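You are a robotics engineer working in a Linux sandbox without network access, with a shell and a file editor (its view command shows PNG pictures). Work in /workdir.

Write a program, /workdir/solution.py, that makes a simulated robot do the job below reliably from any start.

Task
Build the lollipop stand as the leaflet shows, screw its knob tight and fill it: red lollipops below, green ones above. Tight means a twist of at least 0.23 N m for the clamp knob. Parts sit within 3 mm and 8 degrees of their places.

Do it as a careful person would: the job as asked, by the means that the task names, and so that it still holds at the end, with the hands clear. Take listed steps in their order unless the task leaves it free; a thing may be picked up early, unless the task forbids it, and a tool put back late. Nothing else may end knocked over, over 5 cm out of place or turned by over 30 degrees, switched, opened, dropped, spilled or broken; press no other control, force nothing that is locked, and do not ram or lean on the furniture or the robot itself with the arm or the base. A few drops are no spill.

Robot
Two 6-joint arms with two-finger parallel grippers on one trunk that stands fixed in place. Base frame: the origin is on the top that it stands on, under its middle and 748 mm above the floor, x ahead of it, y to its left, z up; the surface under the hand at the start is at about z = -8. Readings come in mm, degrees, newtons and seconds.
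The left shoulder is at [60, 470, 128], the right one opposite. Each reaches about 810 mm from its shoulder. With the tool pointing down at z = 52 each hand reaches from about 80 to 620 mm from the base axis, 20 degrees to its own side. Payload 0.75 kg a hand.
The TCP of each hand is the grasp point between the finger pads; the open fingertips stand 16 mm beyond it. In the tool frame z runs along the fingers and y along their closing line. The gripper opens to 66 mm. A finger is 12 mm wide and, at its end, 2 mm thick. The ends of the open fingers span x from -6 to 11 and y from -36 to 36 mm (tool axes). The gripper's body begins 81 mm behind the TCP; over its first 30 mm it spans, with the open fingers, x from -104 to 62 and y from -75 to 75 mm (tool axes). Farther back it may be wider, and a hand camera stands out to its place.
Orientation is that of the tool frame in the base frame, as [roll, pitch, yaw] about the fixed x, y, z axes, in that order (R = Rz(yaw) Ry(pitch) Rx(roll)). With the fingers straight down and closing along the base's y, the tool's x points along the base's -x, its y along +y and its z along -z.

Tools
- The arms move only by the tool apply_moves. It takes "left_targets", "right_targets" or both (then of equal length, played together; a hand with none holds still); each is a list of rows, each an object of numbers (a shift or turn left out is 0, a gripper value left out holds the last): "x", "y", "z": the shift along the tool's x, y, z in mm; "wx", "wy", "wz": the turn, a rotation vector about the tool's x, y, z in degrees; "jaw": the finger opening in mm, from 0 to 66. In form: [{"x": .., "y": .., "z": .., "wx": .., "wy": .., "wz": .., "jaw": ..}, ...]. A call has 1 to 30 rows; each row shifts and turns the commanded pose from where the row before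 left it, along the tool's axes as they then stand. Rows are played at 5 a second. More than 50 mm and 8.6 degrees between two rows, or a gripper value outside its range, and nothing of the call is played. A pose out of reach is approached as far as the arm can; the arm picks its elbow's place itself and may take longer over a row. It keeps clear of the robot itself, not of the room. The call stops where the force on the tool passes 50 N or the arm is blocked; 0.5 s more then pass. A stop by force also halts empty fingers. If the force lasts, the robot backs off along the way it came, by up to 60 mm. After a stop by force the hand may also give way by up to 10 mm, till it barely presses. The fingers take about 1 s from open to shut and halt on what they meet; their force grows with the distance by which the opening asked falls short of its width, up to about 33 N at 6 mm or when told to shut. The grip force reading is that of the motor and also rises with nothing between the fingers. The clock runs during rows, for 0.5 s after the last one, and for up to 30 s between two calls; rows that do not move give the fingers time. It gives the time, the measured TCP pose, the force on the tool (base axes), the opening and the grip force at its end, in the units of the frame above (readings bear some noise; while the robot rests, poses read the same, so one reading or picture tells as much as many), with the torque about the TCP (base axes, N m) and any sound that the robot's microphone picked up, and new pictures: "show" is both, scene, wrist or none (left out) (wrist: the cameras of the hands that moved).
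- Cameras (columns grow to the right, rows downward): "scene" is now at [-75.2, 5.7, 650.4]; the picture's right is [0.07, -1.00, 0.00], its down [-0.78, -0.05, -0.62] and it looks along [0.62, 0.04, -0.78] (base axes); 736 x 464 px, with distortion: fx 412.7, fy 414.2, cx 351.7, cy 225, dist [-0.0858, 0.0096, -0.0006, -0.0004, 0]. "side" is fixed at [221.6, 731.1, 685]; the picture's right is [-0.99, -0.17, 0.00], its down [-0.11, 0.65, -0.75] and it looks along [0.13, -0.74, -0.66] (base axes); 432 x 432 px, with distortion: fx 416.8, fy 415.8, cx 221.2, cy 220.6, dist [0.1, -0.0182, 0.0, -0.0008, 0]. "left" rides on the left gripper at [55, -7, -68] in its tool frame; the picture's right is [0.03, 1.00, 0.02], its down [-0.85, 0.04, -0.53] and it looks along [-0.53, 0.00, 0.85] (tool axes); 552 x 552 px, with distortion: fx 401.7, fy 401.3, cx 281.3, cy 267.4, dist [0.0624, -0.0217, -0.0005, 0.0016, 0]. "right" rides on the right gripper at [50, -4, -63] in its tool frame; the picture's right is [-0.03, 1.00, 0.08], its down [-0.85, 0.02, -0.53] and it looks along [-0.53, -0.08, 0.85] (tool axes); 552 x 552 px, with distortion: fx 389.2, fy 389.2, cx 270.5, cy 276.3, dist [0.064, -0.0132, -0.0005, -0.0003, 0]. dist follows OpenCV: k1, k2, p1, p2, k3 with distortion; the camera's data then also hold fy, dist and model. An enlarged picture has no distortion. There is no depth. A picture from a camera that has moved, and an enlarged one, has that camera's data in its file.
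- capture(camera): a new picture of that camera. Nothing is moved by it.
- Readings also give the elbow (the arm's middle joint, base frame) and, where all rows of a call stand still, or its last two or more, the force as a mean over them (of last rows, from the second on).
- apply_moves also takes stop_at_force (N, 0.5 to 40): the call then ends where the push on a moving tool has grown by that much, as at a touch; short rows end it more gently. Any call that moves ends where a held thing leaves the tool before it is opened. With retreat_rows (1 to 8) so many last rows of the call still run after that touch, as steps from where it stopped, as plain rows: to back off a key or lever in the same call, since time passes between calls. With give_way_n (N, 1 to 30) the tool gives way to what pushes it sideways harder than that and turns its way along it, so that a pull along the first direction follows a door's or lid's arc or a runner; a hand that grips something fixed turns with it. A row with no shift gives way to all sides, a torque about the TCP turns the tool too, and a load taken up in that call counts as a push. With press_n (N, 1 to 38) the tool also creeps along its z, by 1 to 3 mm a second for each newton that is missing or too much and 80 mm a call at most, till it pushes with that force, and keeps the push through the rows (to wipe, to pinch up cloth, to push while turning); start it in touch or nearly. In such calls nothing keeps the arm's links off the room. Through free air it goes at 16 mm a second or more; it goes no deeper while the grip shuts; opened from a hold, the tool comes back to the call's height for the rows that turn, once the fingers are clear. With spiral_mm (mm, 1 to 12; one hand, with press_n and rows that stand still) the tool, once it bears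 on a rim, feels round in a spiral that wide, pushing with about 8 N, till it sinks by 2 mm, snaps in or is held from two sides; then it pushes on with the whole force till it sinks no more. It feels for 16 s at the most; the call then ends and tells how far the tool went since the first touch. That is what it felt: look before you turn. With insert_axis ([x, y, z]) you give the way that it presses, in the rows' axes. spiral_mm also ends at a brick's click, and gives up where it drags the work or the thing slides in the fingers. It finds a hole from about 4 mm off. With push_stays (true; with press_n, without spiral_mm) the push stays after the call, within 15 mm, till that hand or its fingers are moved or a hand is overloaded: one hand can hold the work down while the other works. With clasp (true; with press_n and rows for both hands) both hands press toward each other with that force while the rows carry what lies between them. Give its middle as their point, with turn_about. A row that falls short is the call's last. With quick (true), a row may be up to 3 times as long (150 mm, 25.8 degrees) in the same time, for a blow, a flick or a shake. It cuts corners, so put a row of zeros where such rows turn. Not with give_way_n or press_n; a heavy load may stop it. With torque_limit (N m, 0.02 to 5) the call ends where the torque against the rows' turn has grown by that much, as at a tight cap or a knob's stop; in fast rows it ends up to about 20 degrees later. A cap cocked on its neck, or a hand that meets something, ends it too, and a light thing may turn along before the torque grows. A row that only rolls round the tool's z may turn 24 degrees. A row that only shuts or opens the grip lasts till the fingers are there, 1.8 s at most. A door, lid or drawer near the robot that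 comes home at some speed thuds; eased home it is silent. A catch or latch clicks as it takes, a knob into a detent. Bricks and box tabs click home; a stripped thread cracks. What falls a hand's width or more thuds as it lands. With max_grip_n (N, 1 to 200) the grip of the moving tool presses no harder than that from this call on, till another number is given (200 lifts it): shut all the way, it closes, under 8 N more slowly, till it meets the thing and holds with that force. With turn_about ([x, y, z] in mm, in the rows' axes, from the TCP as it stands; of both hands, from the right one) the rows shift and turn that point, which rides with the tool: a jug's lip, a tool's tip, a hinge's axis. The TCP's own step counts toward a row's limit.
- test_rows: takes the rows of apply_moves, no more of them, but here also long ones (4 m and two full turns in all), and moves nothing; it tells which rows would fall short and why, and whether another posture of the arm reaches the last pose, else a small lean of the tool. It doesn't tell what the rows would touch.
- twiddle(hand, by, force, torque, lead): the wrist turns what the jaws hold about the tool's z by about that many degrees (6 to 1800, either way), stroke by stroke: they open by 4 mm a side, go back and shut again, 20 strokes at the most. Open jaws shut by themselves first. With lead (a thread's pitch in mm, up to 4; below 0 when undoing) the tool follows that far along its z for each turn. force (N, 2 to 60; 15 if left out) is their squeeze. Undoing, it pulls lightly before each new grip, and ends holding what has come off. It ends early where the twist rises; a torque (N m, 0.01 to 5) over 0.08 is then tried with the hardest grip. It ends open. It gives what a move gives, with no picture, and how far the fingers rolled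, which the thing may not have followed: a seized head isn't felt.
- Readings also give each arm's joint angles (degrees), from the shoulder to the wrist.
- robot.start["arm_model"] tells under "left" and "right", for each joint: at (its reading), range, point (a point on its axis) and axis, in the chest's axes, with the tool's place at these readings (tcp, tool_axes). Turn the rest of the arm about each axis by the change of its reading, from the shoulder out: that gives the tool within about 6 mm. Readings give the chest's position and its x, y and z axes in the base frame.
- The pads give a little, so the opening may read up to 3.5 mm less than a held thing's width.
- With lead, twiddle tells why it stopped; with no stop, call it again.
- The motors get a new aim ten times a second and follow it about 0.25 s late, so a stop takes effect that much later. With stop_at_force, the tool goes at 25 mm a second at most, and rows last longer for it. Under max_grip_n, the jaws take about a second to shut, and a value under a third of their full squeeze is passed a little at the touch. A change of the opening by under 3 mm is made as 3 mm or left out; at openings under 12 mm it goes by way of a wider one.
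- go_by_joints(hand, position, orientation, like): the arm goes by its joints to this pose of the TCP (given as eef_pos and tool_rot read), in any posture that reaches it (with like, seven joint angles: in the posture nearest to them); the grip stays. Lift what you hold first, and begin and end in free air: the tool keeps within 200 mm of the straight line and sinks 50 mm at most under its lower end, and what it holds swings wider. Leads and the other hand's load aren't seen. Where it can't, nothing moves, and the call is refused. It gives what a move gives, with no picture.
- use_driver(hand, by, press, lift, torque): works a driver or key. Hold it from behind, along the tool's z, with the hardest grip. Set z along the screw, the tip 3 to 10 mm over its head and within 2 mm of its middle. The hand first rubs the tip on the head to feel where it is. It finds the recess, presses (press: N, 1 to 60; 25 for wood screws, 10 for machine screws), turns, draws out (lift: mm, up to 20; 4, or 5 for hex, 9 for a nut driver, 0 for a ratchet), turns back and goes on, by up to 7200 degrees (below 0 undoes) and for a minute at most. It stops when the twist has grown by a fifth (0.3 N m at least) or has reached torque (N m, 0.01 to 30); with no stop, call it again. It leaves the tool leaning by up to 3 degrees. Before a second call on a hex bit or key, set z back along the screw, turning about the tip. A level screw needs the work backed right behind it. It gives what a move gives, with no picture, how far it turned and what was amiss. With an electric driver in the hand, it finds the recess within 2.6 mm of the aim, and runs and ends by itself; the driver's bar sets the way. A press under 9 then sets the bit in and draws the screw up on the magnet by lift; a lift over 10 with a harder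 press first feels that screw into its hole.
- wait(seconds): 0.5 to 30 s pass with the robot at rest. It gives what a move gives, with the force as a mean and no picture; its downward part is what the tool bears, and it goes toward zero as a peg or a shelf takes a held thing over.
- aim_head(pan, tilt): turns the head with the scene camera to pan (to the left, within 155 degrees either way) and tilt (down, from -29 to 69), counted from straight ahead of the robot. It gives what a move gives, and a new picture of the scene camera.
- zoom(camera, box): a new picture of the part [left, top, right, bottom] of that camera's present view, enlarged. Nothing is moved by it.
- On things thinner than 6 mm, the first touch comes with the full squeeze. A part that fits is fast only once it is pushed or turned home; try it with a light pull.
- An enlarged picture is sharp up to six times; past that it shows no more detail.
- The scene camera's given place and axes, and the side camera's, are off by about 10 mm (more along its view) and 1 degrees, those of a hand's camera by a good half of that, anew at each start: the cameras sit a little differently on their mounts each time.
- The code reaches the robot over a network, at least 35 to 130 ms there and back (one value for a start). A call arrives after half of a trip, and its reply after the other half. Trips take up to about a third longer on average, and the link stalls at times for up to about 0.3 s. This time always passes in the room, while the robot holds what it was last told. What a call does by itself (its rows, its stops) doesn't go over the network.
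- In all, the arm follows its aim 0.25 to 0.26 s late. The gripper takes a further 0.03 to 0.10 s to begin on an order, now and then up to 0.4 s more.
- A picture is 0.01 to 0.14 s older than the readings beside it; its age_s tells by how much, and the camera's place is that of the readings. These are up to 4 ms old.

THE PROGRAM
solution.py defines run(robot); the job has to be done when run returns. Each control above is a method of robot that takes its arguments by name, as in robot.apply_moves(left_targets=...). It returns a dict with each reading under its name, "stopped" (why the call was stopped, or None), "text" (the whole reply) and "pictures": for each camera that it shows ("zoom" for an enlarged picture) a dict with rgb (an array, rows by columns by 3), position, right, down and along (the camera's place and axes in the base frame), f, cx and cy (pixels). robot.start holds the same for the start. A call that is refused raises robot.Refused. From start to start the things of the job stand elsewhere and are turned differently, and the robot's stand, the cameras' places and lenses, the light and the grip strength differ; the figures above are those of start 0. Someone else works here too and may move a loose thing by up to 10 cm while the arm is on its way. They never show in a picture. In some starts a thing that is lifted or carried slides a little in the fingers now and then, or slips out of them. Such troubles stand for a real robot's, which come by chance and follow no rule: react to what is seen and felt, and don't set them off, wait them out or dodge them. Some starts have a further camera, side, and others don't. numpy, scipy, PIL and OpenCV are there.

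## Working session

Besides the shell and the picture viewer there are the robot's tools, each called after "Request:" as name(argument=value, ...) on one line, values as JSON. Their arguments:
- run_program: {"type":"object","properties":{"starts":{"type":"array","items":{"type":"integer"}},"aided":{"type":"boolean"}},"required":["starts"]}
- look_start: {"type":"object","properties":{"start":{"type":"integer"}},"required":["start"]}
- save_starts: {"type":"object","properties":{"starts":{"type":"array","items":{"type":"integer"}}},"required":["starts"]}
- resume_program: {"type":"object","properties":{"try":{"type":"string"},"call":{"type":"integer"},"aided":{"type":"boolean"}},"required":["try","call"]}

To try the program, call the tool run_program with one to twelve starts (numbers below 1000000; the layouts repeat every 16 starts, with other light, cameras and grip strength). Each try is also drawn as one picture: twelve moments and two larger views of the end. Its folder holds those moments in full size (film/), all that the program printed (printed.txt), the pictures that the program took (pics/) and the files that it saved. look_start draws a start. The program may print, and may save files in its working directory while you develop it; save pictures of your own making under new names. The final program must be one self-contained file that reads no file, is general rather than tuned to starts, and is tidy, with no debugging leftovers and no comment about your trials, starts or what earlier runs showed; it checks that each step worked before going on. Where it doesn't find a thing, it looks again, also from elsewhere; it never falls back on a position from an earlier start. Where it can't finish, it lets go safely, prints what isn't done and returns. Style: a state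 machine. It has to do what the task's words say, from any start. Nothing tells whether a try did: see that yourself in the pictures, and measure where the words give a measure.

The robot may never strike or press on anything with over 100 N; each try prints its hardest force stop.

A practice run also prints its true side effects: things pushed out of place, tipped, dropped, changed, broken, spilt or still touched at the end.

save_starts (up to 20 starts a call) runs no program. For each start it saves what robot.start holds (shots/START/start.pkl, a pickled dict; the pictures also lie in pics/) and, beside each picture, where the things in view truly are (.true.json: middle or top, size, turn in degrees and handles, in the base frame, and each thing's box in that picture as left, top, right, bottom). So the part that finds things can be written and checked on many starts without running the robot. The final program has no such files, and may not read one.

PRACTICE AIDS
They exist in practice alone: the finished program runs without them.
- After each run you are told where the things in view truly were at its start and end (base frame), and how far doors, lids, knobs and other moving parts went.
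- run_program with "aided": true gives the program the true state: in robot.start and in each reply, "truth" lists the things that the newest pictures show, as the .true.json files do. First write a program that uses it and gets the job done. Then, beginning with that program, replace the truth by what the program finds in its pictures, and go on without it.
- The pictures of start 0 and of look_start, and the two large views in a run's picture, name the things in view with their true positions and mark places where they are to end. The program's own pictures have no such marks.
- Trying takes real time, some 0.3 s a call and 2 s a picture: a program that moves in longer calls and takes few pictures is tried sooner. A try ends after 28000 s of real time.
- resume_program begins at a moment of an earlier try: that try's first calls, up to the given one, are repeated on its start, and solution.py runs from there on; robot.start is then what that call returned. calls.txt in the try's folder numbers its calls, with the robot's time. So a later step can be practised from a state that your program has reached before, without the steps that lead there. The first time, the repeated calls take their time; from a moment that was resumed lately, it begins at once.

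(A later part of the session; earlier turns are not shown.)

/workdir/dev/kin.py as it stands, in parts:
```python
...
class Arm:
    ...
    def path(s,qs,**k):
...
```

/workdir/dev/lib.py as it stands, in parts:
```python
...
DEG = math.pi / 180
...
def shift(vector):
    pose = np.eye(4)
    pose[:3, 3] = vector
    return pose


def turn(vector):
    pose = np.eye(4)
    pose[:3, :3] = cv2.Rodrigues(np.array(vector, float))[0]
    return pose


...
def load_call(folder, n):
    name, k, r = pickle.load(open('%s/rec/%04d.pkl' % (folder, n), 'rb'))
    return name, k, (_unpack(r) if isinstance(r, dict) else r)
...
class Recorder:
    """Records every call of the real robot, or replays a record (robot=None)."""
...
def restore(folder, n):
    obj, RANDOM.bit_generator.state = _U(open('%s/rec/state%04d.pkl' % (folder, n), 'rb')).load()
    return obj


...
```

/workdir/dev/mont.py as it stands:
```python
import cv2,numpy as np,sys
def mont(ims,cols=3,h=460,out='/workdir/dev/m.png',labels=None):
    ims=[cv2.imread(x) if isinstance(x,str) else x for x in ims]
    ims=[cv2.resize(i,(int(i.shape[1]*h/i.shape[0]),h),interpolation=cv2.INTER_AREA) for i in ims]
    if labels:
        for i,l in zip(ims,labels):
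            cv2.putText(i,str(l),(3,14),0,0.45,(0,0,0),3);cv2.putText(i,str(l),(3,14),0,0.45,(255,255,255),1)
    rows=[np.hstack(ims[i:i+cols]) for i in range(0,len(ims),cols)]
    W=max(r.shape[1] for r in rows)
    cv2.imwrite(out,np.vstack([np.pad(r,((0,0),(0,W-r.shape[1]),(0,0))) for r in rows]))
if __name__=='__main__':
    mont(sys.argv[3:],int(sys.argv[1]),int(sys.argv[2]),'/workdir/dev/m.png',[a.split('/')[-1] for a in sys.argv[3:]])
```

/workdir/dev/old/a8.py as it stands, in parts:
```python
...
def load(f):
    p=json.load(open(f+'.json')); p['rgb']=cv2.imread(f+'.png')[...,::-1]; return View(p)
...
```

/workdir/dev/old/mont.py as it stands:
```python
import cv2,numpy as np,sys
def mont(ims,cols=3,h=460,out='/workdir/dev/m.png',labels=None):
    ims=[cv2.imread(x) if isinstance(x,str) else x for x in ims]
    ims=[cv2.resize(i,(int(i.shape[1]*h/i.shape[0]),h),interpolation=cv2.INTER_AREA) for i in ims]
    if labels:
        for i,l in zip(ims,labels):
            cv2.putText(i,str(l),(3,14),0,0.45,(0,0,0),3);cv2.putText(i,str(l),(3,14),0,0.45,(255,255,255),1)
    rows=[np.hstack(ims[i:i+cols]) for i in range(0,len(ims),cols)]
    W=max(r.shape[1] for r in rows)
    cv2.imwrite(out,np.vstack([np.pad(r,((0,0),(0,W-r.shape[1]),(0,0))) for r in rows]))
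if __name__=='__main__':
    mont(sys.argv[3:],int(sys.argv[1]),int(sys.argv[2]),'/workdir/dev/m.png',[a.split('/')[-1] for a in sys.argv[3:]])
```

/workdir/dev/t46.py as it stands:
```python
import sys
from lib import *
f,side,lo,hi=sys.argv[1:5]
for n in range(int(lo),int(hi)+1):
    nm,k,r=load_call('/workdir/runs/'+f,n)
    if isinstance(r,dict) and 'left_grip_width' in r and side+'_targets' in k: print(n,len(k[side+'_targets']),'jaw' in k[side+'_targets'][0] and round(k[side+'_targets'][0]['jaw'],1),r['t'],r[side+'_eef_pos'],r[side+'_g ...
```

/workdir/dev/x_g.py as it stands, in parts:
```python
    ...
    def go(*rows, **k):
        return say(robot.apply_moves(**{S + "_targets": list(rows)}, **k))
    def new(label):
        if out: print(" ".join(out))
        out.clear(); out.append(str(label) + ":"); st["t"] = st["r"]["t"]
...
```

```bash
cd /workdir/dev; cat src/70_survey.py
```

```text
# ---------------------------------------------------------------- what lies on the table

LOLLIPOPS = ("red", "green")

# How a thing shows from above: the colour, half length and radius of its patch, and the height
# on its axis of the patch's middle.  Then the share of its outline that must fit, and the ways
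# it can rest: how far it is tipped, and which headings to try, in degrees.
Look = namedtuple("Look", "kind colour length radius middle enough rests")
LOOKS = [
    Look("large tier", "yellow", 0, 75, 4, 0.35, {0: range(0, 90, 10), 180: [0, 30, 60]}),
    Look("foot", "red", 0, 61, 9, 0.3, {0: [0, 30, 60]}),
    Look("small tier", "blue", 0, 45, 5, 0.35, {0: range(0, 90, 15), 180: [0, 30, 60]}),
    Look("holder", "wood", 82, 22, 7, 0.3, {0: [0], 90: [0, 180]}),
    Look("sleeve", "dark", 0, 7.5, SLEEVE, 0.5, {0: [0]}),
    Look("knob", "dark", 0, 17, 13, 0.48, {0: [0], 180: [0], 90: range(0, 360, 30)}),
    Look("sleeve", "odd", 7, 14, SLEEVE / 2, 0.5, {90: range(60, 121, 20)}),
]
CELL = 2.5
GRID = np.stack(np.meshgrid(np.arange(-60, 740, CELL), np.arange(-640, 640, CELL), [0]), -1)[:, :, 0]


def colour_map(picture, colour, height, known):
    """Where the colour shows on a level plane, leaving out what the known bodies cover."""
    rgb = picture.colours(GRID + height * Z) + 5
    covered = np.zeros(picture.size[::-1], np.uint8)
    for corners in known.corners + picture.screens.corners:
        if put(inv(picture.pose), corners)[:, 2].min() > 5:
            outline = cv2.convexHull(picture.pixels(corners).round().astype(np.int32))
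            cv2.fillConvexPoly(covered, outline, 1)
    covered = cv2.remap(covered, picture.pixels(GRID + height * Z).astype(np.float32), None,
                        cv2.INTER_NEAREST, borderValue=1)
    free = cv2.dilate(covered, np.ones((3, 3))) == 0
    if colour in ("red", "yellow", "blue"):
        return is_colour(rgb, colour) & free
    plain = is_colour(rgb, "metal") & free
    if not plain.any():
        return plain
    balanced = 128 * rgb / np.median(rgb[plain], axis=0)
    if colour == "wood":
        return is_colour(balanced, "wood") & free
    smooth = np.where(plain[..., None], np.minimum(balanced, 255), 128).astype(np.uint8)
    contrast = np.log(balanced / (cv2.medianBlur(smooth, 27) + 1))
    if colour == "dark":
        return np.clip(-contrast.mean(2) / 0.7, -0.3, 1) * plain
    return np.minimum(norm(contrast, axis=2) / 0.3, 1) * plain


def patches(shown, look, count):
    """The poses on the grid at which the map looks most like the thing's patch."""
    half = math.ceil((look.length + 1.6 * look.radius) / CELL)
    x, y = np.meshgrid(*[np.arange(-half, half + 1) * CELL] * 2)
    headings = np.arange(0, 180, 6 if look.length else 180) * DEG
    matches = []
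    for heading in headings:
        c, s = math.cos(heading), math.sin(heading)
        out = np.hypot(np.maximum(abs(c * x + s * y) - look.length, 0), c * y - s * x) / look.radius
        inside, ring = out < 1, (out > 1.15) & (out < 1.6)
        kernel = inside / inside.sum() - ring / ring.sum()
        matches.append(cv2.filter2D(shown.astype(np.float32), -1, kernel))
    best, which = np.max(matches, 0), np.argmax(matches, 0)
    for _ in range(count):
        cell = np.unravel_index(best.argmax(), best.shape)
        if best[cell] < 0.15:
            return
        trace("patch", look.colour, GRID[cell], best[cell]) if VERBOSE else 0  # DEV
        yield shift(GRID[cell]) @ turn(Z * headings[which[cell]])
        best[norm(GRID - GRID[cell], axis=2) < look.length + 1.5 * look.radius] = 0


def resting(body, level):
    """The body lowered or raised till it rests on the table."""
    return body.at(shift(Z * (level - Crowd([body]).low[:, 2].min())) @ body.pose)


def guesses_at(look, patch, picture, level, scale):
    """The ways in which a thing could rest so as to make that patch in the picture."""
    bearing = picture.bearings(picture.pixels(patch[:3, 3] + (level + look.middle) * Z))
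    for tip, headings in look.rests.items():
        for heading in headings:
            pose = patch @ turn(Z * heading * DEG) @ turn(X * tip * DEG)
            body = resting(Body(look.kind, pose, scale), level)
            middle = body.outward(look.middle * Z)
            yield body.at(shift(picture.on_level(bearing, middle[2]) - middle) @ body.pose)


def extent(body):
    """The middle and the radius of a ball round the body."""
    corners = np.vstack(Crowd([body]).corners)
    middle = (corners.min(0) + corners.max(0)) / 2
    return middle, norm(corners - middle, axis=1).max()


def landmarks(body, count=16):
    """A few points on the upper side of the body, to be kept in view."""
    points = body.rim(body.place + 900 * Z + X)
    return points[np.linspace(0, len(points) - 1, count).astype(int)] + 2 * Z


class Survey:
    """Keeps rig.things true to what the cameras see.  Those in stand are built in."""

    def __init__(self, rig):
        self.rig, self.stand, self.scale = rig, [], None
        self.before = None      # the head's picture at the last survey
        self.inspected = []     # finds that were looked at closely
        self.phantoms = []      # those of them that were not borne out
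        self.unsearched = []    # what is left of the present search

    def loose(self, *kinds):
        return [thing for thing in self.rig.things if thing.kind in kinds and thing not in self.stand]

    def built(self, kind):
        return [thing for thing in self.stand if thing.kind == kind]

    def around(self, *but):
        return Crowd([thing for thing in self.rig.things if thing not in but])

    def burdens(self, thing):
        """The lollipops that lie or lean on the thing, and what a large tier would cover."""
        rising = Crowd([thing.at(shift(6 * Z) @ thing.pose)], 40 * Z)
        found = self.near(rising, LOLLIPOPS, 0.01)
        if thing.kind == "large tier":
            found += self.near(Crowd([thing.at(self.stand[0].pose)], POST * Z), [*STACK, *LOLLIPOPS], 15)
            found += self.near(Crowd([RESERVE]), LOLLIPOPS, 15)
        return [other for other in found if other is not thing]

    def near(self, crowd, kinds, gap):
        """The loose things of those kinds within that gap of the crowd."""
        return [thing for thing in self.loose(*kinds) if crowd.gap(Crowd([thing]), gap) < gap]

    def forget(self, thing):
        for group in (self.rig.things, self.stand):
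            if thing in group:
                group.remove(thing)

    def find_leaflet(self, album):
        """Finds the leaflet's board in the head's picture, and then in the hands' as well."""
        picture, nothing = self.rig.picture(), Crowd([])
        poses = [shift([x, y, self.rig.level]) @ turn(Z * heading * DEG) for x in range(440, 700, 40)
                 for y in range(-300, 301, 60) for heading in (-24, -8, 8, 24)]
        fits = sorted((fit(Body("leaflet", pose), [picture], nothing, (15, 20, 0), 5 * Z, 0.04)
                       for pose in poses), key=lambda result: -result[1])
        rim = landmarks(fits[0][0], 40)
        pictures = [picture, *sorted(album, key=lambda seen: -seen.shows(rim, nothing).sum())[:8]]
        board, _ = best_fit([board for board, _ in fits[:20]], pictures, nothing, (5, 8, 0), Z, 0.03)
        for doubt in (4, 2, 1):
            board, share = fit(board, pictures, nothing, (2 * doubt, 2 * doubt, 0.3),
                               0.5 * doubt * Z, 0.006 * doubt)
        trace("leaflet", board.place, board.scale, share)  # DEV
        self.rig.things.append(board)

    def find(self, look, picture, level):
        """The best fit of a thing that rests at that level, or None."""
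        rig, around = self.rig, self.around()
        known = Crowd(rig.things + rig.room[1:])
        shown = colour_map(picture, look.colour, level + look.middle, known)
        grow, best = 0 if self.scale else 0.05, (None, look.enough)
        for patch in patches(shown, look, 4):
            if not self.may_lie_at(look.kind, patch[:3, 3]):
                continue
            middle = patch[:3, 3] + (level + look.middle) * Z
            close = [rig.close_up(middle, look.length + look.radius + 45, picture.arm)]
            guesses = guesses_at(look, patch, picture, level, self.scale or 1)
            body, _ = best_fit(guesses, close, around, (4, 4, 0), 5 * Z, grow)
            result = fit(body, close, around, (1, 1, 0.5), 2 * Z, grow / 5)
            trace("find", look.kind, result[0].place, result[0].axis, result[0].scale, result[1])  # DEV
            best = max(best, result, key=lambda result: result[1])
            if best[1] > look.enough + 0.12:
                break
        return best[0]

    def add_parts(self, picture, looks):
        for look in looks:
            known = sum(thing.kind == look.kind for thing in self.rig.things)
            for _ in range(known, 2 if look.kind == "holder" else 1):
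                if body := self.find(look, picture, self.rig.level):
                    self.rig.things.append(body)
                    if not self.scale:
                        self.set_scale(body.scale)

    def set_scale(self, scale):
        """Calibration took the table to be one HEAD under the heads; their size corrects that."""
        self.scale = scale
        for body in (self.rig.table, *self.rig.things):
            body.pose = shift(HEAD * (1 - scale) * Z) @ body.pose

    def add_lollipops(self, picture):
        """Adds each new head at the lowest place in its line of sight where there is room."""
        rig = self.rig
        height = rig.level + HEAD * self.scale
        for colour in LOLLIPOPS:
            for bearing in find_heads(picture, colour, height + 10, 0.3):
                heads = [thing.place for thing in rig.things if thing.kind == colour]
                if any(norm(np.cross(put(inv(picture.pose), head), bearing)) < HEAD for head in heads):
                    continue
                around, fixed = self.around(), self.around(*self.loose(*LOLLIPOPS))
                places = picture.on_level(bearing, height + np.arange(0, 125, 3)[:, None])
                places = places[~fixed.hides(picture.eye, places + 9 * Z)]
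                heads = (Body(colour + " head", shift(place), self.scale) for place in places)
                head = next((head for head in heads if has_room(head, fixed, 0.75)), None)
                if head is None or not self.may_lie_at(colour, head.place):
                    continue
                body, share = fit_lollipop([Body(colour, head.pose, self.scale)],
                                           [rig.close_up(head.place, 80, picture.arm)],
                                           around, (2, 2, 0.5), self.stick_ways)
                trace("find", colour, body.place, body.axis, share)  # DEV
                if share > 0.36:
                    rig.things.append(body)

    def renew_lollipops(self, pictures, middle, reach):
        """Replaces the lollipops round the middle by those that several pictures agree on."""
        rig, radius, old = self.rig, HEAD * self.scale, self.loose(*LOLLIPOPS)
        fixed = [thing for thing in rig.things if thing not in old]
        steps = np.arange(-reach, reach, 3.5)
        layer = middle * (1, 1, 0) + np.stack(np.meshgrid(steps, steps, 0), -1).reshape(-1, 3)
        layers = [layer + z * Z for z in np.arange(rig.level + radius, middle[2] + 75, 3.5)]
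        heads, new = [], []
        for colour in LOLLIPOPS:
            heads += crossed_heads(colour, self.scale, layers, pictures, fixed + heads)
        for lollipop in old:
            votes = [head_votes(lollipop.kind, radius, lollipop.place[None], picture,
                                Crowd(fixed + heads), Crowd(heads)) for picture in pictures]
            if sum(votes) < -0.3 or any(norm(head.place - lollipop.place) < 1.6 * radius for head in heads):
                self.forget(lollipop)
        for head in heads:
            guess = Body(head.kind.split()[0], head.pose, self.scale)
            around = Crowd(fixed + [other for other in heads if other is not head])
            new.append(fit_lollipop([guess], pictures, around, 2, self.stick_ways)[0])
        rig.things += new
        return new

    def stick_ways(self, head):
        """The ways in which a stick can point from the head without going into the table."""
        ways = all_ways()
        return ways[head[2] + ways[:, 2] * STICK * self.scale > self.rig.level - 1]

    def add_all(self, picture):
        """Adds what the picture shows and is not yet known, the plainest things first."""
        self.add_parts(picture, [look for look in LOOKS if look.colour in COLOURS])
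        if self.scale:
            self.add_lollipops(picture)
            self.add_parts(picture, [look for look in LOOKS if look.colour not in COLOURS])

    def update(self):
        """With the arms parked: drops the things that have moved, and finds what is missing."""
        picture = self.rig.picture()
        for thing in self.loose(*(look.kind for look in LOOKS), *LOLLIPOPS):
            if self.before and has_moved(thing, self.before, picture):
                self.forget(thing)
        self.before = picture
        if self.stand:
            self.follow_stand(picture)
        for lollipop in self.built("red") + self.built("green"):
            points = lollipop.place + 6 * all_ways(40)
            if (picture.shows(points, self.around(lollipop)).all()
                    and not is_colour(picture.colours(points[None]), lollipop.kind).any()):
                self.forget(lollipop)
        self.add_all(picture)

    def search(self, kind):
        """Looks all over the table with the hands' cameras, till a thing of that kind shows."""
        rig = self.rig
        self.unsearched = self.unsearched or self.hiding_places()
        while self.unsearched:
            place, radius, slopes = self.unsearched.pop(0)
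            arm = rig.nearest(place)
            rig.travel(rig.other(arm), PARKED)
            points = place + 20 * Z + all_ways(20) * (radius, radius, 0)
            _, joints = rig.viewpoint(arm, points, (280, 420), slopes)
            if joints is not None:
                rig.travel(arm, joints)
                self.add_all(rig.picture(arm))
            if self.loose(kind):
                return True
        self.phantoms = []
        return False

    def hiding_places(self):
        """Patches of the table to look at, each with its radius and the slopes of the view."""
        nooks = [foot.outward(65 * way) for foot in self.stand[:1] for way in (X, Y, -X, -Y)]
        nooks += [board.outward([90, y, 0]) for board in self.loose("leaflet") for y in (-200, 200)]
        plains = [np.array([x, y, self.rig.level]) for x in (450, 600, 280, 100)
                  for y in (480, 290, 100, -100, -290, -480)]
        return [(place, 20, (20, 40)) for place in nooks] + [(place, 70, (45, 88)) for place in plains]

    def follow_stand(self, picture):
        """Finds the stand again, wherever it has been pushed or turned."""
        rig, foot = self.rig, self.stand[0]
        if self.fit_stand([rig.close_up(foot.outward(70 * Z), 120)], [foot.pose]):
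            return
        marker = (self.built("large tier") or [foot])[0]
        look = next(look for look in LOOKS if look.kind == marker.kind)
        shown = colour_map(picture, look.colour, marker.place[2] + look.middle, Crowd([]))
        for patch in patches(shown, look, 2):
            pose = shift(rig.level * Z) @ patch
            poses = [pose @ turn(Z * heading * DEG) for heading in range(0, 360, 15)]
            if self.fit_stand([rig.close_up(put(pose, 70 * Z), 140)], poses, 8):
                return
        raise Setback("the stand is not to be seen upright")

    def frame(self, *hidden_by):
        """The foot and the tiers on it as one body, and the crowd of all that may hide it."""
        parts = [part for part in self.stand if part.kind in ("foot", *SOCKETS)]
        return joined(parts), Crowd([*hidden_by, *(set(self.rig.things) - set(parts))])

    def fit_stand(self, pictures, poses, slide=3, hidden_by=()):
        """Moves the stand's model to its best fit near those poses, if there is a good one."""
        frame, around = self.frame(*hidden_by)
        found, share = best_fit([frame.at(pose) for pose in poses], pictures, around,
                                (slide, slide, 0), 3 * Z)
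        trace("stand", found.place - frame.place, turn_of(found.pose @ inv(frame.pose))[2] / DEG, share)  # DEV
        if share < 0.35:
            return False
        for part in self.stand:
            part.pose = found.pose @ inv(frame.pose) @ part.pose
        for colour, kind in BEARERS.items():
            for tier in self.built(kind):
                found, _ = fit(tier, pictures, self.around(tier), 0, 3 * Z)
                for part in (*self.built(colour), tier):
                    part.pose = found.pose @ inv(tier.pose) @ part.pose
        return True

    def on_stand(self, pictures, thing):
        """The pictures centred on the stand, whose heading they then correct."""
        pictures = centred(pictures, *self.frame(thing), 2, 2 * Z)
        if not self.fit_stand(pictures, [self.stand[0].pose], 0.2, [thing]):
            raise Setback("the stand is no longer where it was")
        return pictures

    def views(self, arm, thing, points, pictures, ball, slopes, more=(), least=0):
        """The pictures, with at least so many more from the arm, till two cross at the points."""
        around, middle = self.around(thing), points.mean(0)
        for taken in range(2):
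            eyes = [seen.eye for seen in pictures if seen.shows(points, around).mean() > 0.55]
            if taken >= least and views_cross(eyes, middle):
                break
            rating, joints = self.rig.viewpoint(arm, points, (170, 300), slopes, eyes, more, thing)
            trace("view", arm.side, len(eyes), rating)  # DEV
            if rating < 0.5:
                _, joints = self.rig.viewpoint(arm, points, (170, 480), (10, 85), eyes, more, thing, 60)
            if joints is None:
                raise Setback(f"the {arm.side} hand finds no place to look from")
            self.rig.travel(arm, joints)
            pictures = pictures + [self.rig.close_up(*ball, arm)]
        return pictures

    def refit(self, thing, pictures):
        """The thing fitted anew, and the share that fits.  A stick may have swung far."""
        around = self.around(thing)
        swing = 0 if thing.kind == "knob" else 2.5      # black on black, its tilt does not show
        near = fit(thing, pictures, around, 2.5, swing)
        if thing.kind in LOLLIPOPS:
            ways = all_ways()[angle(all_ways(), -thing.axis) < 60 * DEG]
            far = fit_lollipop([thing], pictures, around, 3, lambda head: ways)
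        else:
            far = fit(thing, pictures, around, 5, 3 * swing)
        trace("  refit", near[1], far[1])  # DEV
        found, share = far if far[1] > near[1] + 0.04 else near
        if thing.kind not in SOCKETS:
            found.pose = shift(found.place - thing.place) @ swung(thing.pose, found.axis)
        return found, share

    def inspect(self, thing):
        """Looks at a loose thing from several sides.  Gives it as it truly lies, or None."""
        rig, (middle, radius) = self.rig, extent(thing)
        arm = rig.nearest(thing.place)
        rig.travel(rig.other(arm), PARKED)
        self.inspected.append(copy.copy(thing))
        ball = (thing.place, 90) if thing.kind in LOLLIPOPS else (middle, radius + 35)
        pictures, found = [rig.close_up(*ball)], thing
        if thing.kind in LOLLIPOPS:
            for least in (2, 1):
                pictures = self.views(arm, thing, landmarks(thing), pictures, ball, (35, 85), (), least)
                alike = [new for new in self.renew_lollipops(pictures, thing.place, 60) if new.kind == thing.kind]
                if found := min(alike, key=lambda new: norm(new.place - thing.place), default=None):
                    break
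        else:
            pictures = self.views(arm, thing, landmarks(thing), pictures, ball, (35, 85))
            thing.pose = fit(thing, pictures, self.around(thing), (2, 2, 0), 3 * Z)[0].pose
            self.renew_lollipops(pictures, middle, radius + 15)
        if found and self.confirm(found, pictures):
            return found
        show("phantom", pictures, [thing], ball)  # DEV
        self.forget(found or thing)
        self.phantoms.append(thing)
        return None

    def confirm(self, thing, pictures):
        """Fits how the thing is turned, with each view centred on it.  Tells whether it fits."""
        around = self.around(thing)
        pictures = centred(pictures, thing, around, 1)
        headings = range(0, 90, 10) if thing.kind == "foot" else [0]
        guesses = [thing.at(thing.pose @ turn(Z * heading * DEG)) for heading in headings]
        found, share = best_fit(guesses, pictures, around, (0.3, 0.3, 0),
                                1 if thing.kind in LOLLIPOPS else 3 * Z)
        trace("inspect", thing.kind, found.place, found.place - self.inspected[-1].place, found.axis, angle(found.axis, self.inspected[-1].axis) / DEG, turn_of(found.pose)[2] / DEG, len(pictures), share)  # DEV
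        show("inspect", pictures, [found] + [o for o in self.rig.things if o is not thing], (extent(found)[0], extent(found)[1] + 15))  # DEV
        thing.pose = found.pose
        return share > 0.35 and any(picture.arm for picture in pictures)

    def visits(self, thing):
        """How often the thing has been inspected where it lies."""
        return sum(other.kind == thing.kind and norm(other.place - thing.place) < 18
                   for other in self.inspected)

    def may_lie_at(self, kind, place):
        """Whether the place is over the table, and no find there has turned out to be false."""
        on_table = -60 < place[0] < 780 and abs(place[1]) < 660
        return on_table and not any(kind == other.kind and norm((place - other.place)[:2]) < 15
                                    for other in self.phantoms)


def has_moved(thing, before, now):
    """Whether two pictures from one place differ along the thing's outline."""
    points = thing.rim(now.eye)
    change = np.log((now.colours(points[None]) + 15) / (before.colours(points[None]) + 15))
    lighting = np.median(np.log((now.rgb[::8, ::8] + 15.0) / (before.rgb[::8, ::8] + 15.0)), axis=(0, 1))
    return (norm(change - lighting, axis=2) > 0.3).mean() > 0.1
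```

```bash
cd /workdir/dev; cat tt.sh sm.py; grep -n "knob" ../runs/046_start119/trace.txt | cut -c1-230 | head -30; cat ../runs/046_start119/printed.txt | head -8
```

```text
#!/bin/bash
# tt.sh FOLDER LO HI [width]: trace between calls
awk -v lo=$2 -v hi=$3 '{n=substr($1,2)+0; if(n>=lo&&n<=hi)print}' /workdir/runs/$1/trace.txt | grep -v -e "  arrive" -e "STATE choose" -e "  refit" | sed -E 's/ t[0-9]+ c[0-9]+\]/]/; s/  +/ /g' | cut -c1-${4:-170}
"""sm.py RUN: a short summary of each start"""
import sys,glob,re,os
for f in sorted(glob.glob('/workdir/runs/%s*'%sys.argv[1]),key=lambda s:int(s.split('start')[1])):
    L=open(f+'/trace.txt').read().splitlines()
    c=lambda s:sum(s in l for l in L)
    print('==',os.path.basename(f),L[-1][:60],'| mounted',c('] mounted'),'lays',c('STATE lay'),'replans',c('STATE replan'),'stirs',c('stirred'),'search',c('STATE search'),'strokes',c('] stroke'))
    last=None;n=0;out=[]
    for l in L:
        if 'SETBACK' in l or 'REFUSED' in l:
            k=l.split('] ',1)[1].replace('SETBACK ','')[:110]
            if out and out[-1][1]==k: out[-1][2]+=1
            else: out.append([l.split()[0][1:],k,1])
    for o in out[:int(sys.argv[2]) if len(sys.argv)>2 else 8]: print('   ',*o)
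22:[127 t128 c12] find knob [ 190.03 -108.64   -5.97] [0. 0. 1.] 1.07 0.68
225:[412 t596 c42] inspect knob [ 190.04 -108.77   -5.97] [ 0.   -0.13  0.  ] [0. 0. 1.] 0.00 0.59 2 0.71
227:[412 t596 c42] plan knob takes 11 direct inf tried 1.25 ('right', (0.0), array([ 190., -109.,   -6.]), array([ 0.,  0., -1.])) ('right', (0.0), array([168., -99.,  -4.]), array([ 0., -0., -1.])) axis [-0.  0. -1.] width 31.62 
236:[432 t624 c43] find knob [ 301.59 -411.5     9.67] [0.61 0.79 0.  ] 1.07 0.68
241:[436 t628 c44] inspect knob [ 300.65 -410.5     9.67] [-0.93  1.    0.  ] [0.61 0.79 0.  ] 0.51 105.43 2 0.53
243:[436 t628 c44] plan knob takes 0 direct inf tried 0
261:[467 t671 c47] find knob [ 301.66 -411.52    9.64] [0.61 0.79 0.  ] 1.07 0.68
265:[471 t676 c47] inspect knob [ 301.66 -411.24    9.64] [0.   0.28 0.  ] [0.61 0.79 0.  ] 0.09 105.75 2 0.66
267:[471 t676 c51] plan knob takes 6 direct inf tried 31.25
268:[471 t676 c51] SETBACK no hand can take the knob where it lies 
275:[479 t686 c51] inspect knob [ 300.79 -410.57    9.64] [-0.87  0.67  0.  ] [0.61 0.79 0.  ] 0.28 105.57 2 0.65
277:[479 t686 c55] plan knob takes 6 direct inf tried 30.50
278:[479 t686 c55] SETBACK no hand can take the knob where it lies 
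285:[487 t695 c55] inspect knob [ 300.63 -410.54    9.64] [-0.16  0.03  0.  ] [0.62 0.79 0.  ] 0.25 105.41 2 0.54
287:[487 t695 c58] plan knob takes 6 direct inf tried 26.00
288:[487 t695 c58] SETBACK no hand can take the knob where it lies 
295:[495 t705 c59] inspect knob [ 300.19 -410.5     9.64] [-0.44  0.04  0.  ] [0.62 0.78 0.  ] 0.43 105.13 2 0.58
297:[495 t705 c63] plan knob takes 6 direct inf tried 26.50
298:[495 t705 c63] SETBACK no hand can take the knob where it lies 
305:[503 t716 c63] inspect knob [ 300.72 -410.69    9.64] [ 0.53 -0.18  0.  ] [0.62 0.79 0.  ] 0.23 105.27 2 0.61
307:[503 t716 c66] plan knob takes 6 direct inf tried 25.00
308:[503 t716 c66] SETBACK no hand can take the knob where it lies 
315:[511 t726 c67] inspect knob [ 301.16 -411.19    9.64] [ 0.44 -0.51  0.  ] [0.61 0.79 0.  ] 0.68 105.71 2 0.67
317:[511 t726 c70] plan knob takes 6 direct inf tried 27.50
318:[511 t726 c70] SETBACK no hand can take the knob where it lies 
325:[519 t736 c71] inspect knob [ 300.31 -410.3     9.64] [-0.85  0.9   0.  ] [0.62 0.79 0.  ] 0.78 105.21 2 0.54
327:[519 t736 c74] plan knob takes 6 direct inf tried 29.00
328:[519 t736 c74] SETBACK no hand can take the knob where it lies 
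Setback in plan: no hand can take the knob where it lies
Setback in plan: no hand can take the knob where it lies
Setback in plan: no hand can take the knob where it lies
Setback in plan: no hand can take the knob where it lies
Setback in plan: no hand can take the knob where it lies
Setback in plan: no hand can take the knob where it lies
Setback in plan: no hand can take the knob where it lies
Not done: knob, red, red, red, red, green, green, green, green, tightening the knob
```

```bash
cd /workdir/dev; export OMP_NUM_THREADS=1; ./tt.sh 046_start119 412 440; python3 t46.py 046_start119 right 413 430 | cut -c1-150; grep -l "start119" -r ../runs/0{33,34,43,44}*/calls.txt; grep -h "plan knob" ../runs/0{33,34,43,44}_start119/trace.txt | cut -c1-260; ls ../runs/046_start119/dbg | tail -12 | head -5
```

```text
[412] inspect knob [ 190.04 -108.77 -5.97] [ 0. -0.13 0. ] [0. 0. 1.] 0.00 0.59 2 0.71
[412] STATE plan
[412] plan knob takes 11 direct inf tried 1.25 ('right', (0.0), array([ 190., -109., -6.]), array([ 0., 0., -1.])) ('right', (0.0), array([168., -99., -4.]), array([ 0., 
[412] STATE pick
[416] pre-grasp [ 0.1 -0.46 0. ] 0.64
[419] grip 31.60 31.62 32.70
[420] STATE lay
[426] STATE look
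[430] stand [-0. 0.04 0. ] -0.01 0.59
[431] find red [ 287.94 -371.08 6.84] [ 0.76 -0.63 0.17] 0.69
[432] find knob [ 301.59 -411.5 9.67] [0.61 0.79 0. ] 1.07 0.68
[432] STATE inspect
[433] view right 1 0.98
[436] head red [ 290.87 -370.25 6.85] [1. 0.99]
[436] inspect knob [ 300.65 -410.5 9.67] [-0.93 1. 0. ] [0.61 0.79 0. ] 0.51 105.43 2 0.53
[436] STATE plan
[436] plan knob takes 0 direct inf tried 0
[436] STATE inspect
[437] view right 1 0.98
[440] view right 2 0.96
413 1 49.6 597.8 [284.6, -215.1, 151.1] 49.9 0.1 [0.3, -0.4, 2.4]  
415 16 False 601.6 [193.7, -110.8, 72.0] 49.9 0.0 [3.6, 8.9, -0.6]  
417 9 False 604.1 [192.5, -112.3, 25.7] 49.9 0.0 [0.3, 0.4, 4.0]  
418 7 False 606.1 [193.6, -111.3, 17.2] 49.9 0.1 [-0.6, 1.6, 2.8]  
419 1 0.0 607.3 [193.4, -111.2, 17.2] 31.6 32.7 [0.5, 1.1, 2.2]  
420 9 False 609.7 [194.1, -111.9, 67.0] 31.5 33.1 [0.5, -0.1, -5.2]  
422 11 False 612.6 [171.3, -103.0, 57.1] 31.5 32.8 [-0.2, -5.0, 1.2]  
423 7 False 614.6 [171.9, -101.7, 28.2] 31.5 32.5 [0.3, 0.5, 3.3]  
424 7 False 616.6 [171.4, -101.6, 19.1] 31.5 33.2 [-0.4, 1.9, 3.0]  
425 1 49.6 617.6 [171.4, -101.3, 18.6] 49.5 0.2 [1.0, 2.2, 3.1]  
426 7 False 619.6 [171.6, -102.1, 48.8] 49.5 0.1 [0.1, 0.3, -6.3]  
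428 19 False 624.1 [306.4, -474.2, 358.8] 49.5 0.0 [0.7, 0.3, -4.5]  
[422 t626 c52] plan knob takes 11 direct inf tried 6.50 ('left', (0.0), array([ 190., -109.,   -6.]), array([ 0.19, -0.18, -0.97])) ('left', (0.01), array([246., 231.,  -4.]), array([ 0.22, -0.14, -0.97])) axis [ 0.26  0.   -0.97] width 31.62 way [ 0.  0. 50.]
[457 t688 c53] plan knob takes 1 direct 0.17 tried 0 ('left', (0.0), array([243., 233.,  -6.]), array([ 0., -0., -1.])) ('left', (0.17), array([273.,  46., 136.]), array([ 0.,  0., -1.])) axis [-0.  0. -1.] width 31.62 way [ 0.  0. 50.]
0412_inspect.jpg
0416_pregrasp.jpg
0436_inspect.jpg
0443_inspect.jpg
0447_pregrasp.jpggrep: ../runs/033_start119/trace.txt: No such file or directory
grep: ../runs/043_start119/trace.txt: No such file or directory
grep: ../runs/044_start119/trace.txt: No such file or directory
```

```bash
cd /workdir/dev; export OMP_NUM_THREADS=1; python3 - <<'E'
from lib import *
f='/workdir/runs/046_start119'
for n in (426,427,428):
    nm,k,r=load_call(f,n); print(n,nm,[l for l in r['text'].split('\n') if 'sound' in l.lower() or 'hear' in l.lower() or 'thud' in l.lower()], list(r.keys())[-6:])
Recorder(None,f,426); job=restore(f,426)
arm=job.rig.arms[1]
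print(arm.joints/DEG,[ (t.kind,t.place) for t in job.rig.things if t.kind=='knob'])
nm,k,r=load_call(f,428); P=arm.command
for row in k['right_targets'][:8]:
    P=P@shift([row.get(c,0) for c in 'xyz'])@turn(np.array([row.get(c,0) for c in('wx','wy','wz')])*DEG); print(P[:3,3],P[:3,2],P[:3,1])
print(arm.command[:3,3],arm.trim/DEG)
E
grep -rhoi "[^.;\"]*thud[^.;\"]*" ../runs/0[3-4]*/printed.txt | sort | uniq -c | head; ls ../runs/046_start119/film
```

```text
426 apply_moves [] ["right joints allow a turn about the tool's z of", 'chest position', 'chest axes', 'head pan, tilt', 'truth', 'pictures']
427 test_rows [] ['stopped', 'text', 'every row is in reach', 'truth', 'pictures']
428 apply_moves ['heard: thud'] ['chest position', 'chest axes', 'head pan, tilt', 'heard', 'truth', 'pictures']
[ 73.62  14.28 107.38   0.52  58.26 119.69] [('knob', array([167.97, -99.03,  -4.19]))]
[ 184.46 -101.62   69.97] [ 0.02  0.04 -1.  ] [0.71 0.7  0.04]
[ 202.85 -108.57   83.59] [ 0.02  0.05 -1.  ] [0.69 0.72 0.05]
[ 229.32 -121.66  104.06] [ 0.03  0.06 -1.  ] [0.66 0.75 0.07]
[ 254.13 -137.5   124.35] [ 0.04  0.07 -1.  ] [0.62 0.78 0.08]
[ 276.87 -156.12  144.62] [ 0.06  0.08 -1.  ] [0.58 0.81 0.1 ]
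[ 297.24 -177.26  164.82] [ 0.07  0.09 -0.99] [0.54 0.83 0.11]
[ 315.13 -200.61  184.85] [ 0.09  0.09 -0.99] [0.5  0.86 0.12]
[ 330.2  -225.92  204.66] [ 0.11  0.09 -0.99] [0.45 0.88 0.13]
[173.62 -97.88  63.38] [-0.02 -0.17  0.16  0.14 -0.19 -0.01]
00_0s.png
01_38s.png
02_89s.png
03_128s.png
04_196s.png
05_297s.png
06_419s.png
07_530s.png
08_624s.png
09_671s.png
10_712s.png
11_743s.png
```

```bash
cd /workdir/dev; export OMP_NUM_THREADS=1; python3 - <<'E'
from lib import *
import glob
f='/workdir/runs/046_start119'
for n in range(410,434):
    nm,k,r=load_call(f,n)
    T=[(t['centre'],t['yaw']) for t in (r.get('truth') or []) if 'knob' in t['name']] if isinstance(r.get('truth'),list) else r.get('truth')
    print(n,nm,r.get('t'),T,r.get('heard'),r.get('right_ft_torque'))
E
python3 mont.py 2 500 ../runs/046_start119/film/08_624s.png ../runs/046_start119/dbg/0416_pregrasp.jpg
```

```text
410 test_rows None [([193.0, -109.0, 9.0], 174.0)] None None
411 apply_moves 596.3 [([193.0, -109.0, 9.0], 174.0)] None [-0.12, -0.11, -0.09]
412 zoom None [([193.0, -109.0, 9.0], 174.0)] None None
413 apply_moves 597.8 [([193.0, -109.0, 9.0], 174.0)] None [-0.11, -0.14, -0.06]
414 test_rows None [([193.0, -109.0, 9.0], 174.0)] None None
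415 apply_moves 601.6 [([193.0, -109.0, 9.0], 174.0)] None [-0.14, 0.14, 0.0]
416 capture None [([193.0, -109.0, 9.0], 174.0)] None None
417 apply_moves 604.1 [([193.0, -109.0, 9.0], 174.0)] None [-0.18, 0.11, 0.0]
418 apply_moves 606.1 [([193.0, -109.0, 9.0], 174.0)] None [-0.14, 0.06, 0.02]
419 apply_moves 607.3 [([193.0, -109.0, 9.0], 174.0)] None [-0.19, 0.02, 0.04]
420 apply_moves 609.7 [([193.0, -109.0, 59.0], 174.0)] None [0.22, 0.03, 0.01]
421 test_rows None [([193.0, -109.0, 59.0], 174.0)] None None
422 apply_moves 612.6 [([170.0, -101.0, 49.0], 126.0)] None [0.11, 0.03, -0.05]
423 apply_moves 614.6 [([171.0, -100.0, 20.0], 126.0)] None [-0.2, 0.0, 0.04]
424 apply_moves 616.6 [([170.0, -99.0, 12.0], 126.0)] None [-0.22, -0.01, 0.05]
425 apply_moves 617.6 [([182.0, -98.0, 11.0], 151.0)] None [-0.21, 0.0, 0.03]
426 apply_moves 619.6 [([182.0, -99.0, 41.0], 149.0)] None [0.21, -0.1, 0.07]
427 test_rows None [([182.0, -99.0, 41.0], 149.0)] None None
428 apply_moves 624.1 [([308.0, -401.0, 11.0], -37.0)] thud [0.06, -0.15, 0.04]
429 capture None [([308.0, -401.0, 11.0], -37.0)] None None
430 zoom None [([308.0, -401.0, 11.0], -37.0)] None None
431 zoom None [([308.0, -401.0, 11.0], -37.0)] None None
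432 zoom None [([308.0, -401.0, 11.0], -37.0)] None None
433 zoom None [([308.0, -401.0, 11.0], -37.0)] None None
```

View /workdir/dev/m.png

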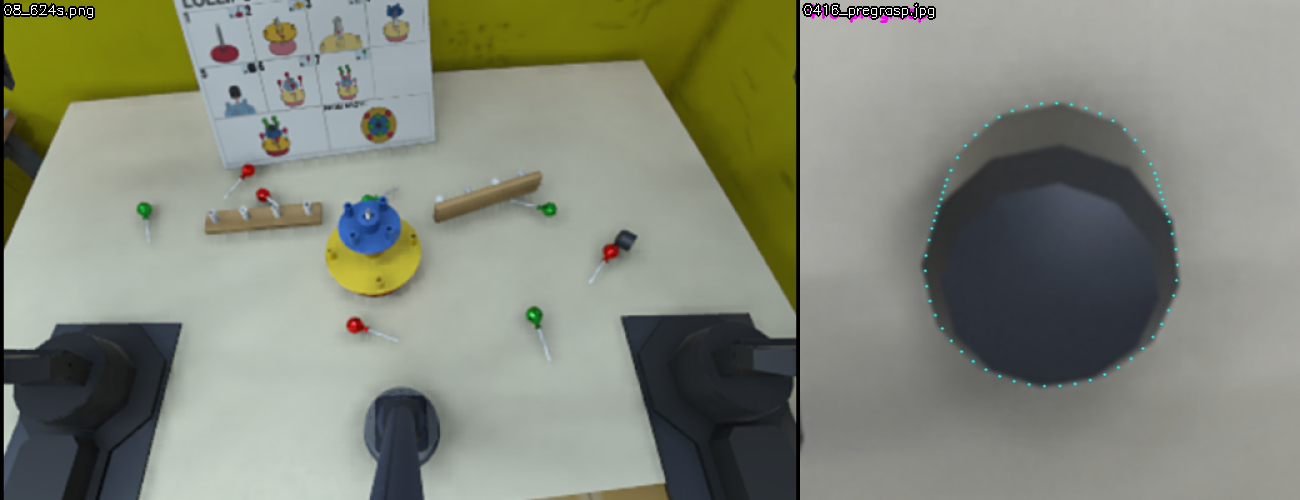

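```bash
cd /workdir/dev; export OMP_NUM_THREADS=1; df -h /workdir | tail -1; ls -d ../runs/*/rec | tr '\n' ' ' | sed 's#../runs/##g; s#/rec##g; s#_start#_#g'; cat > t56.py <<'E'
"""things that move as the fingers open, or after"""
import sys,glob,os,pickle,numpy as np
from collections import Counter
cnt=Counter()
for f in sorted(glob.glob('/workdir/runs/%s*/rec'%sys.argv[1])):
    fs=sorted(glob.glob(f+'/[0-9]*.pkl')); C=[]
    for x in fs:
        if os.path.getsize(x)<40000:
            nm,k,r=pickle.load(open(x,'rb'))
            if nm=='apply_moves' and isinstance(r,dict) and r.get('truth'): C.append((int(x[-8:-4]),k,r))
    for (n0,k0,r0),(n,k,r),(n2,k2,r2) in zip(C,C[1:],C[2:]):
        side='left' if 'left_targets' in k else 'right'
        if 'jaw' in k[side+'_targets'][0] and r0[side+'_finger_force']>2 and r[side+'_grip_width']>r0[side+'_grip_width']+6:
            p=np.array(r0[side+'_eef_pos'])
            t=min((t for t in r0['truth'] if 'foot' not in t['name']),key=lambda t:np.linalg.norm(t['centre']-p))
            def at(r,c): return min((np.array(u['centre']) for u in r['truth'] if u['name']==t['name']),key=lambda q:np.linalg.norm(q-c),default=c)
            a=np.array(t['centre']); b=at(r,a); c=at(r2,b); cnt[t['name'],a[2]<40]+=1
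            lim=12 if 'lolli' in t['name'] else 4
            if np.linalg.norm((b-a)[:2])>lim or np.linalg.norm(c-b)>lim: print(f[14:-4],n,t['name'],a,b-a,c-b,r0[side+'_finger_force'])
print(cnt)
E
python3 t56.py 0
```

```text
/dev/vda        252G   17G   65G  21% /
033_1 033_105 033_113 033_115 033_124 033_138 033_14 033_154 034_115 034_119 034_13 034_131 034_136 034_137 034_139 034_15 041_0 041_119 041_124 041_139 041_15 041_5 042_119 042_15 042_160 042_162 042_164 042_165 042_166 042_172 046_119 046_148 046_15 046_162 046_163 046_166 046_174 046_179 047_119 047_15 047_162 047_166 061_119 061_15 061_162 061_163 062_119 062_15 062_162 062_166 046_start119 425 clamp knob [170. -99.  12.] [12.  1. -1.] [ 0. -1. 30.] 33.2
Counter({('clamp knob', np.False_): 302, ('red lollipop', np.True_): 116, ('red lollipop', np.False_): 100, ('green lollipop', np.True_): 94, ('green lollipop', np.False_): 86, ('large tier', np.False_): 56, ('spacer sleeve', np.False_): 40, ('small tier', np.False_): 32, ('clamp knob', np.True_): 14, ('small tier', np.True_): 4})
```

```bash
cd /workdir/dev; cat > xg.sh <<'E'
#!/bin/bash
# xg.sh SIDE < body
cd /workdir/dev; (sed "s/SIDE/\"$1\"/; s/if Z else/if 1 else/" x_g.py; cat) > ../solution.py
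E
chmod +x xg.sh; ./xg.sh right <<'E'
    def pic2(box):
        r = robot.zoom(camera=S, box=box); ims.append(cv2.resize(r["pictures"]["zoom"]["rgb"][..., ::-1], (480, 480)))
        rows = [np.hstack((ims + [0 * ims[0]] * 3)[i:i + 3]) for i in range(0, len(ims), 3)]; cv2.imwrite("m.png", np.vstack(rows))
        out.append(str([t["centre"] for t in r["truth"] if "knob" in t["name"]]))
    B = [60, 40, 500, 480]
    new("a"); pic2(B); go({"z": -10}, {"z": -10}, {"z": -10}); pic2(B)
    go({"z": 10}, {"z": 10}, {"z": 5}, {"z": 3}); pic2(B)
    go({"jaw": 0}); pic2(B); go({"jaw": 50}); pic2(B); go({"z": -10}, {"z": -10}, {"z": -10}); pic2(B)
    new("")
E
```

```text
(no output)
```

Request:
resume_program(try="046_start119", call=425, aided=true)

```text
start 119: the program ran to its end; ended at 625 s after 11 calls; force stops 0; side effects: none; picture: runs/064_start119/film.png
truly, at the start (base frame, mm): large tier middle [157.0, 258.0, 9.0], turned 68.0 degrees; small tier middle [284.0, -103.0, 9.0], turned -99.0 degrees; spacer sleeve middle [307.0, -244.0, 16.0], turned 158.0 degrees; red lollipop middle [404.0, 244.0, 22.0], turned -49.0 degrees; green lollipop middle [359.0, 86.0, 3.0], turned 37.0 degrees; green lollipop middle [369.0, 479.0, 3.0], turned -77.0 degrees; red lollipop middle [464.0, 319.0, 3.0], turned -117.0 degrees; green lollipop middle [86.0, -43.0, 3.0], turned 24.0 degrees; red lollipop middle [371.0, 66.0, 9.0], turned -73.0 degrees; green lollipop middle [392.0, -253.0, 3.0], turned 154.0 degrees; red lollipop middle [263.0, -352.0, 3.0], turned -124.0 degrees; clamp knob middle [193.0, -109.0, 9.0], turned 174.0 degrees; lollipop stand foot middle [277.0, 44.0, 74.0], turned -124.0 degrees; lollipop holder middle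 [415.0, -163.0, 18.0], turned -70.0 degrees; lollipop holder middle [374.0, 254.0, 14.0], turned -85.0 degrees; leaflet middle [634.0, 155.0, 133.0], turned -81.0 degrees
truly, at the end (base frame, mm): large tier middle [277.0, 44.0, 51.0], turned 56.0 degrees; small tier middle [277.0, 45.0, 123.0], turned -124.0 degrees; spacer sleeve middle [277.0, 45.0, 87.0], turned 17.0 degrees; red lollipop middle [404.0, 244.0, 22.0], turned -49.0 degrees; green lollipop middle [422.0, 35.0, 3.0], turned 37.0 degrees; green lollipop middle [369.0, 479.0, 3.0], turned -77.0 degrees; red lollipop middle [464.0, 319.0, 3.0], turned -117.0 degrees; green lollipop middle [140.0, -222.0, 3.0], turned -78.0 degrees; red lollipop middle [147.0, 44.0, 3.0], turned -25.0 degrees; green lollipop middle [392.0, -253.0, 3.0], turned 154.0 degrees; red lollipop middle [263.0, -352.0, 3.0], turned -124.0 degrees; clamp knob middle [175.0, -105.0, 9.0], turned 148.0 degrees; lollipop stand foot middle [277.0, 44.0, 74.0], turned -124.0 degrees; lollipop holder middle [415.0, -163.0, 18.0], turned -70.0 degrees; lollipop holder middle [374.0, 254.0, 14.0], turned -85.0 degrees
a: [[182.0, -98.0, 10.0]] [1.3] 49.5/0.1 z36.8 [[178.0, -104.0, 28.0]] [2.8] 49.5/0.1 z20.9 [[179.0, -98.0, 9.0]] [4.2] 30.3/32.9 z19.5 [[175.0, -105.0, 9.0]] [6.3] 50.3/0.0 z19.5 [[175.0, -105.0, 9.0]] [7.7] 50.3/0.2 z38.8 [[175.0, -105.0, 9.0]]
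```

View /workdir/runs/064_start119/m.png

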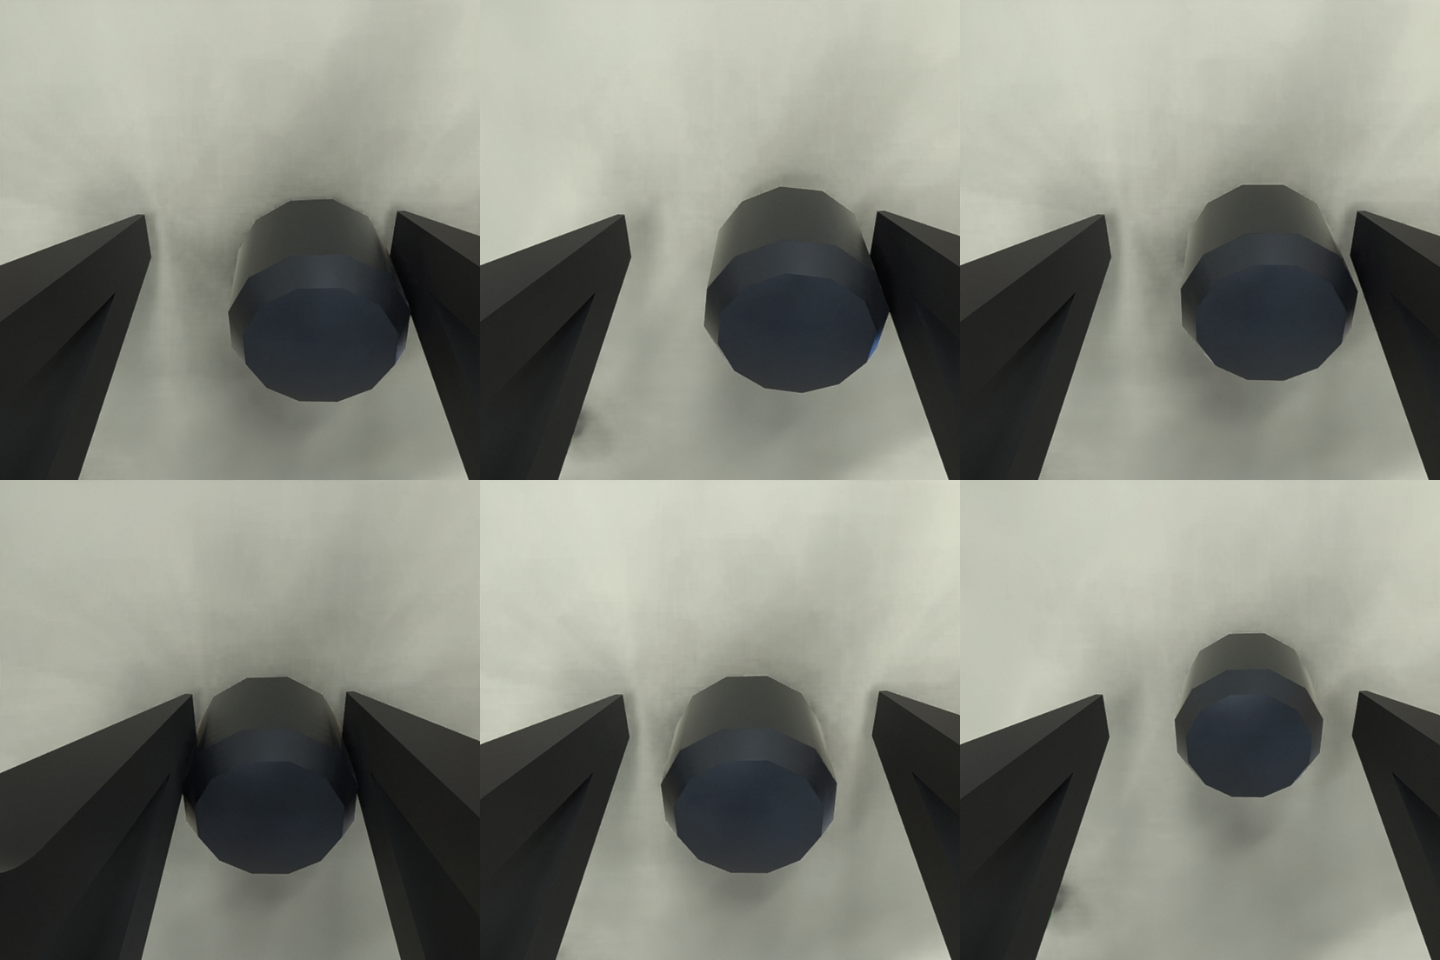

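```bash
cd /workdir/dev; ./xg.sh right <<'E'
    def T(): out.append(str([t["centre"] for t in st["r"]["truth"] if "knob" in t["name"]]))
    new("a"); go({"jaw": 0}); T(); go({"jaw": 50}); T(); go({"jaw": 0}); T(); go({"jaw": 50}); T(); go({"z": -10}, {"z": -10}, {"z": -10}); T()
    new("")
E
./tt.sh 046_start163 830 870 250 | head -40
```

```text
[830] head red [453.87 89.17 5.03] [1. 1. 0.99]
[830] inspect red [453.13 90.27 4.9 ] [ 2.26 0.6 -0.15] [0.92 0.38 0.13] 10.17 18.44 3 0.71
[830] STATE plan
[830] plan red takes 1 direct 0.00 tried 0 ('left', (0.0), array([453., 90., 5.]), array([-0.02, -0.01, -1. ])) ('left', (0.0), array([235., 88., 104.]), array([-0.27, -0.95, -0.16])) axis [ 0.99 0. -0.16] width 23.58 way [ 0. 0. 50.]
[830] STATE pick
[834] pre-grasp [-0.42 -0.11 0. ] 0.68
[841] grip 22.50 23.58 6.10
[842] STATE aim
[846] SETBACK the left arm stopped: stopped in row 8 (left hand): the held thing left the tool; the commanded pose is now the measured one 
[846] STATE recover
[846] STATE look
[851] stand [ 0.01 -0. 0. ] 0.00 0.67
[851] STATE replan
[851] STATE aim
[855] view right 1 0.82
[858] stand [ 0. -0.01 0. ] -0.09 0.60
[858] measured [-0.87 4.74 0.21] [0.06 0.01 1. ] 2 0.47
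[858] STATE insert
[864] stand [-0. 0. 0.] -0.04 0.61
[864] glance [-0.03 -0. 0.09] [ 0.03 0.07 -0. ] 0.40 off [-0.48 0.32 25.39]
[865] down 13.22 [-0.66 -0.11 1.53] [-0.4 0. -0.01] [1.4, -1.6, 5.1] 20.80
[866] SETBACK the left fingers no longer feel the red 
[866] STATE recover
[866] STATE release
[868] STATE verify
[870] stand [0. 0. 0.] -0.01 0.60
[870] measured [0.05 0.13 0.17] [-0.1 -0.86 0.5 ] 2 0.09
[870] SETBACK the red is not to be seen at its seat 
[870] STATE recover
[870] STATE look
```

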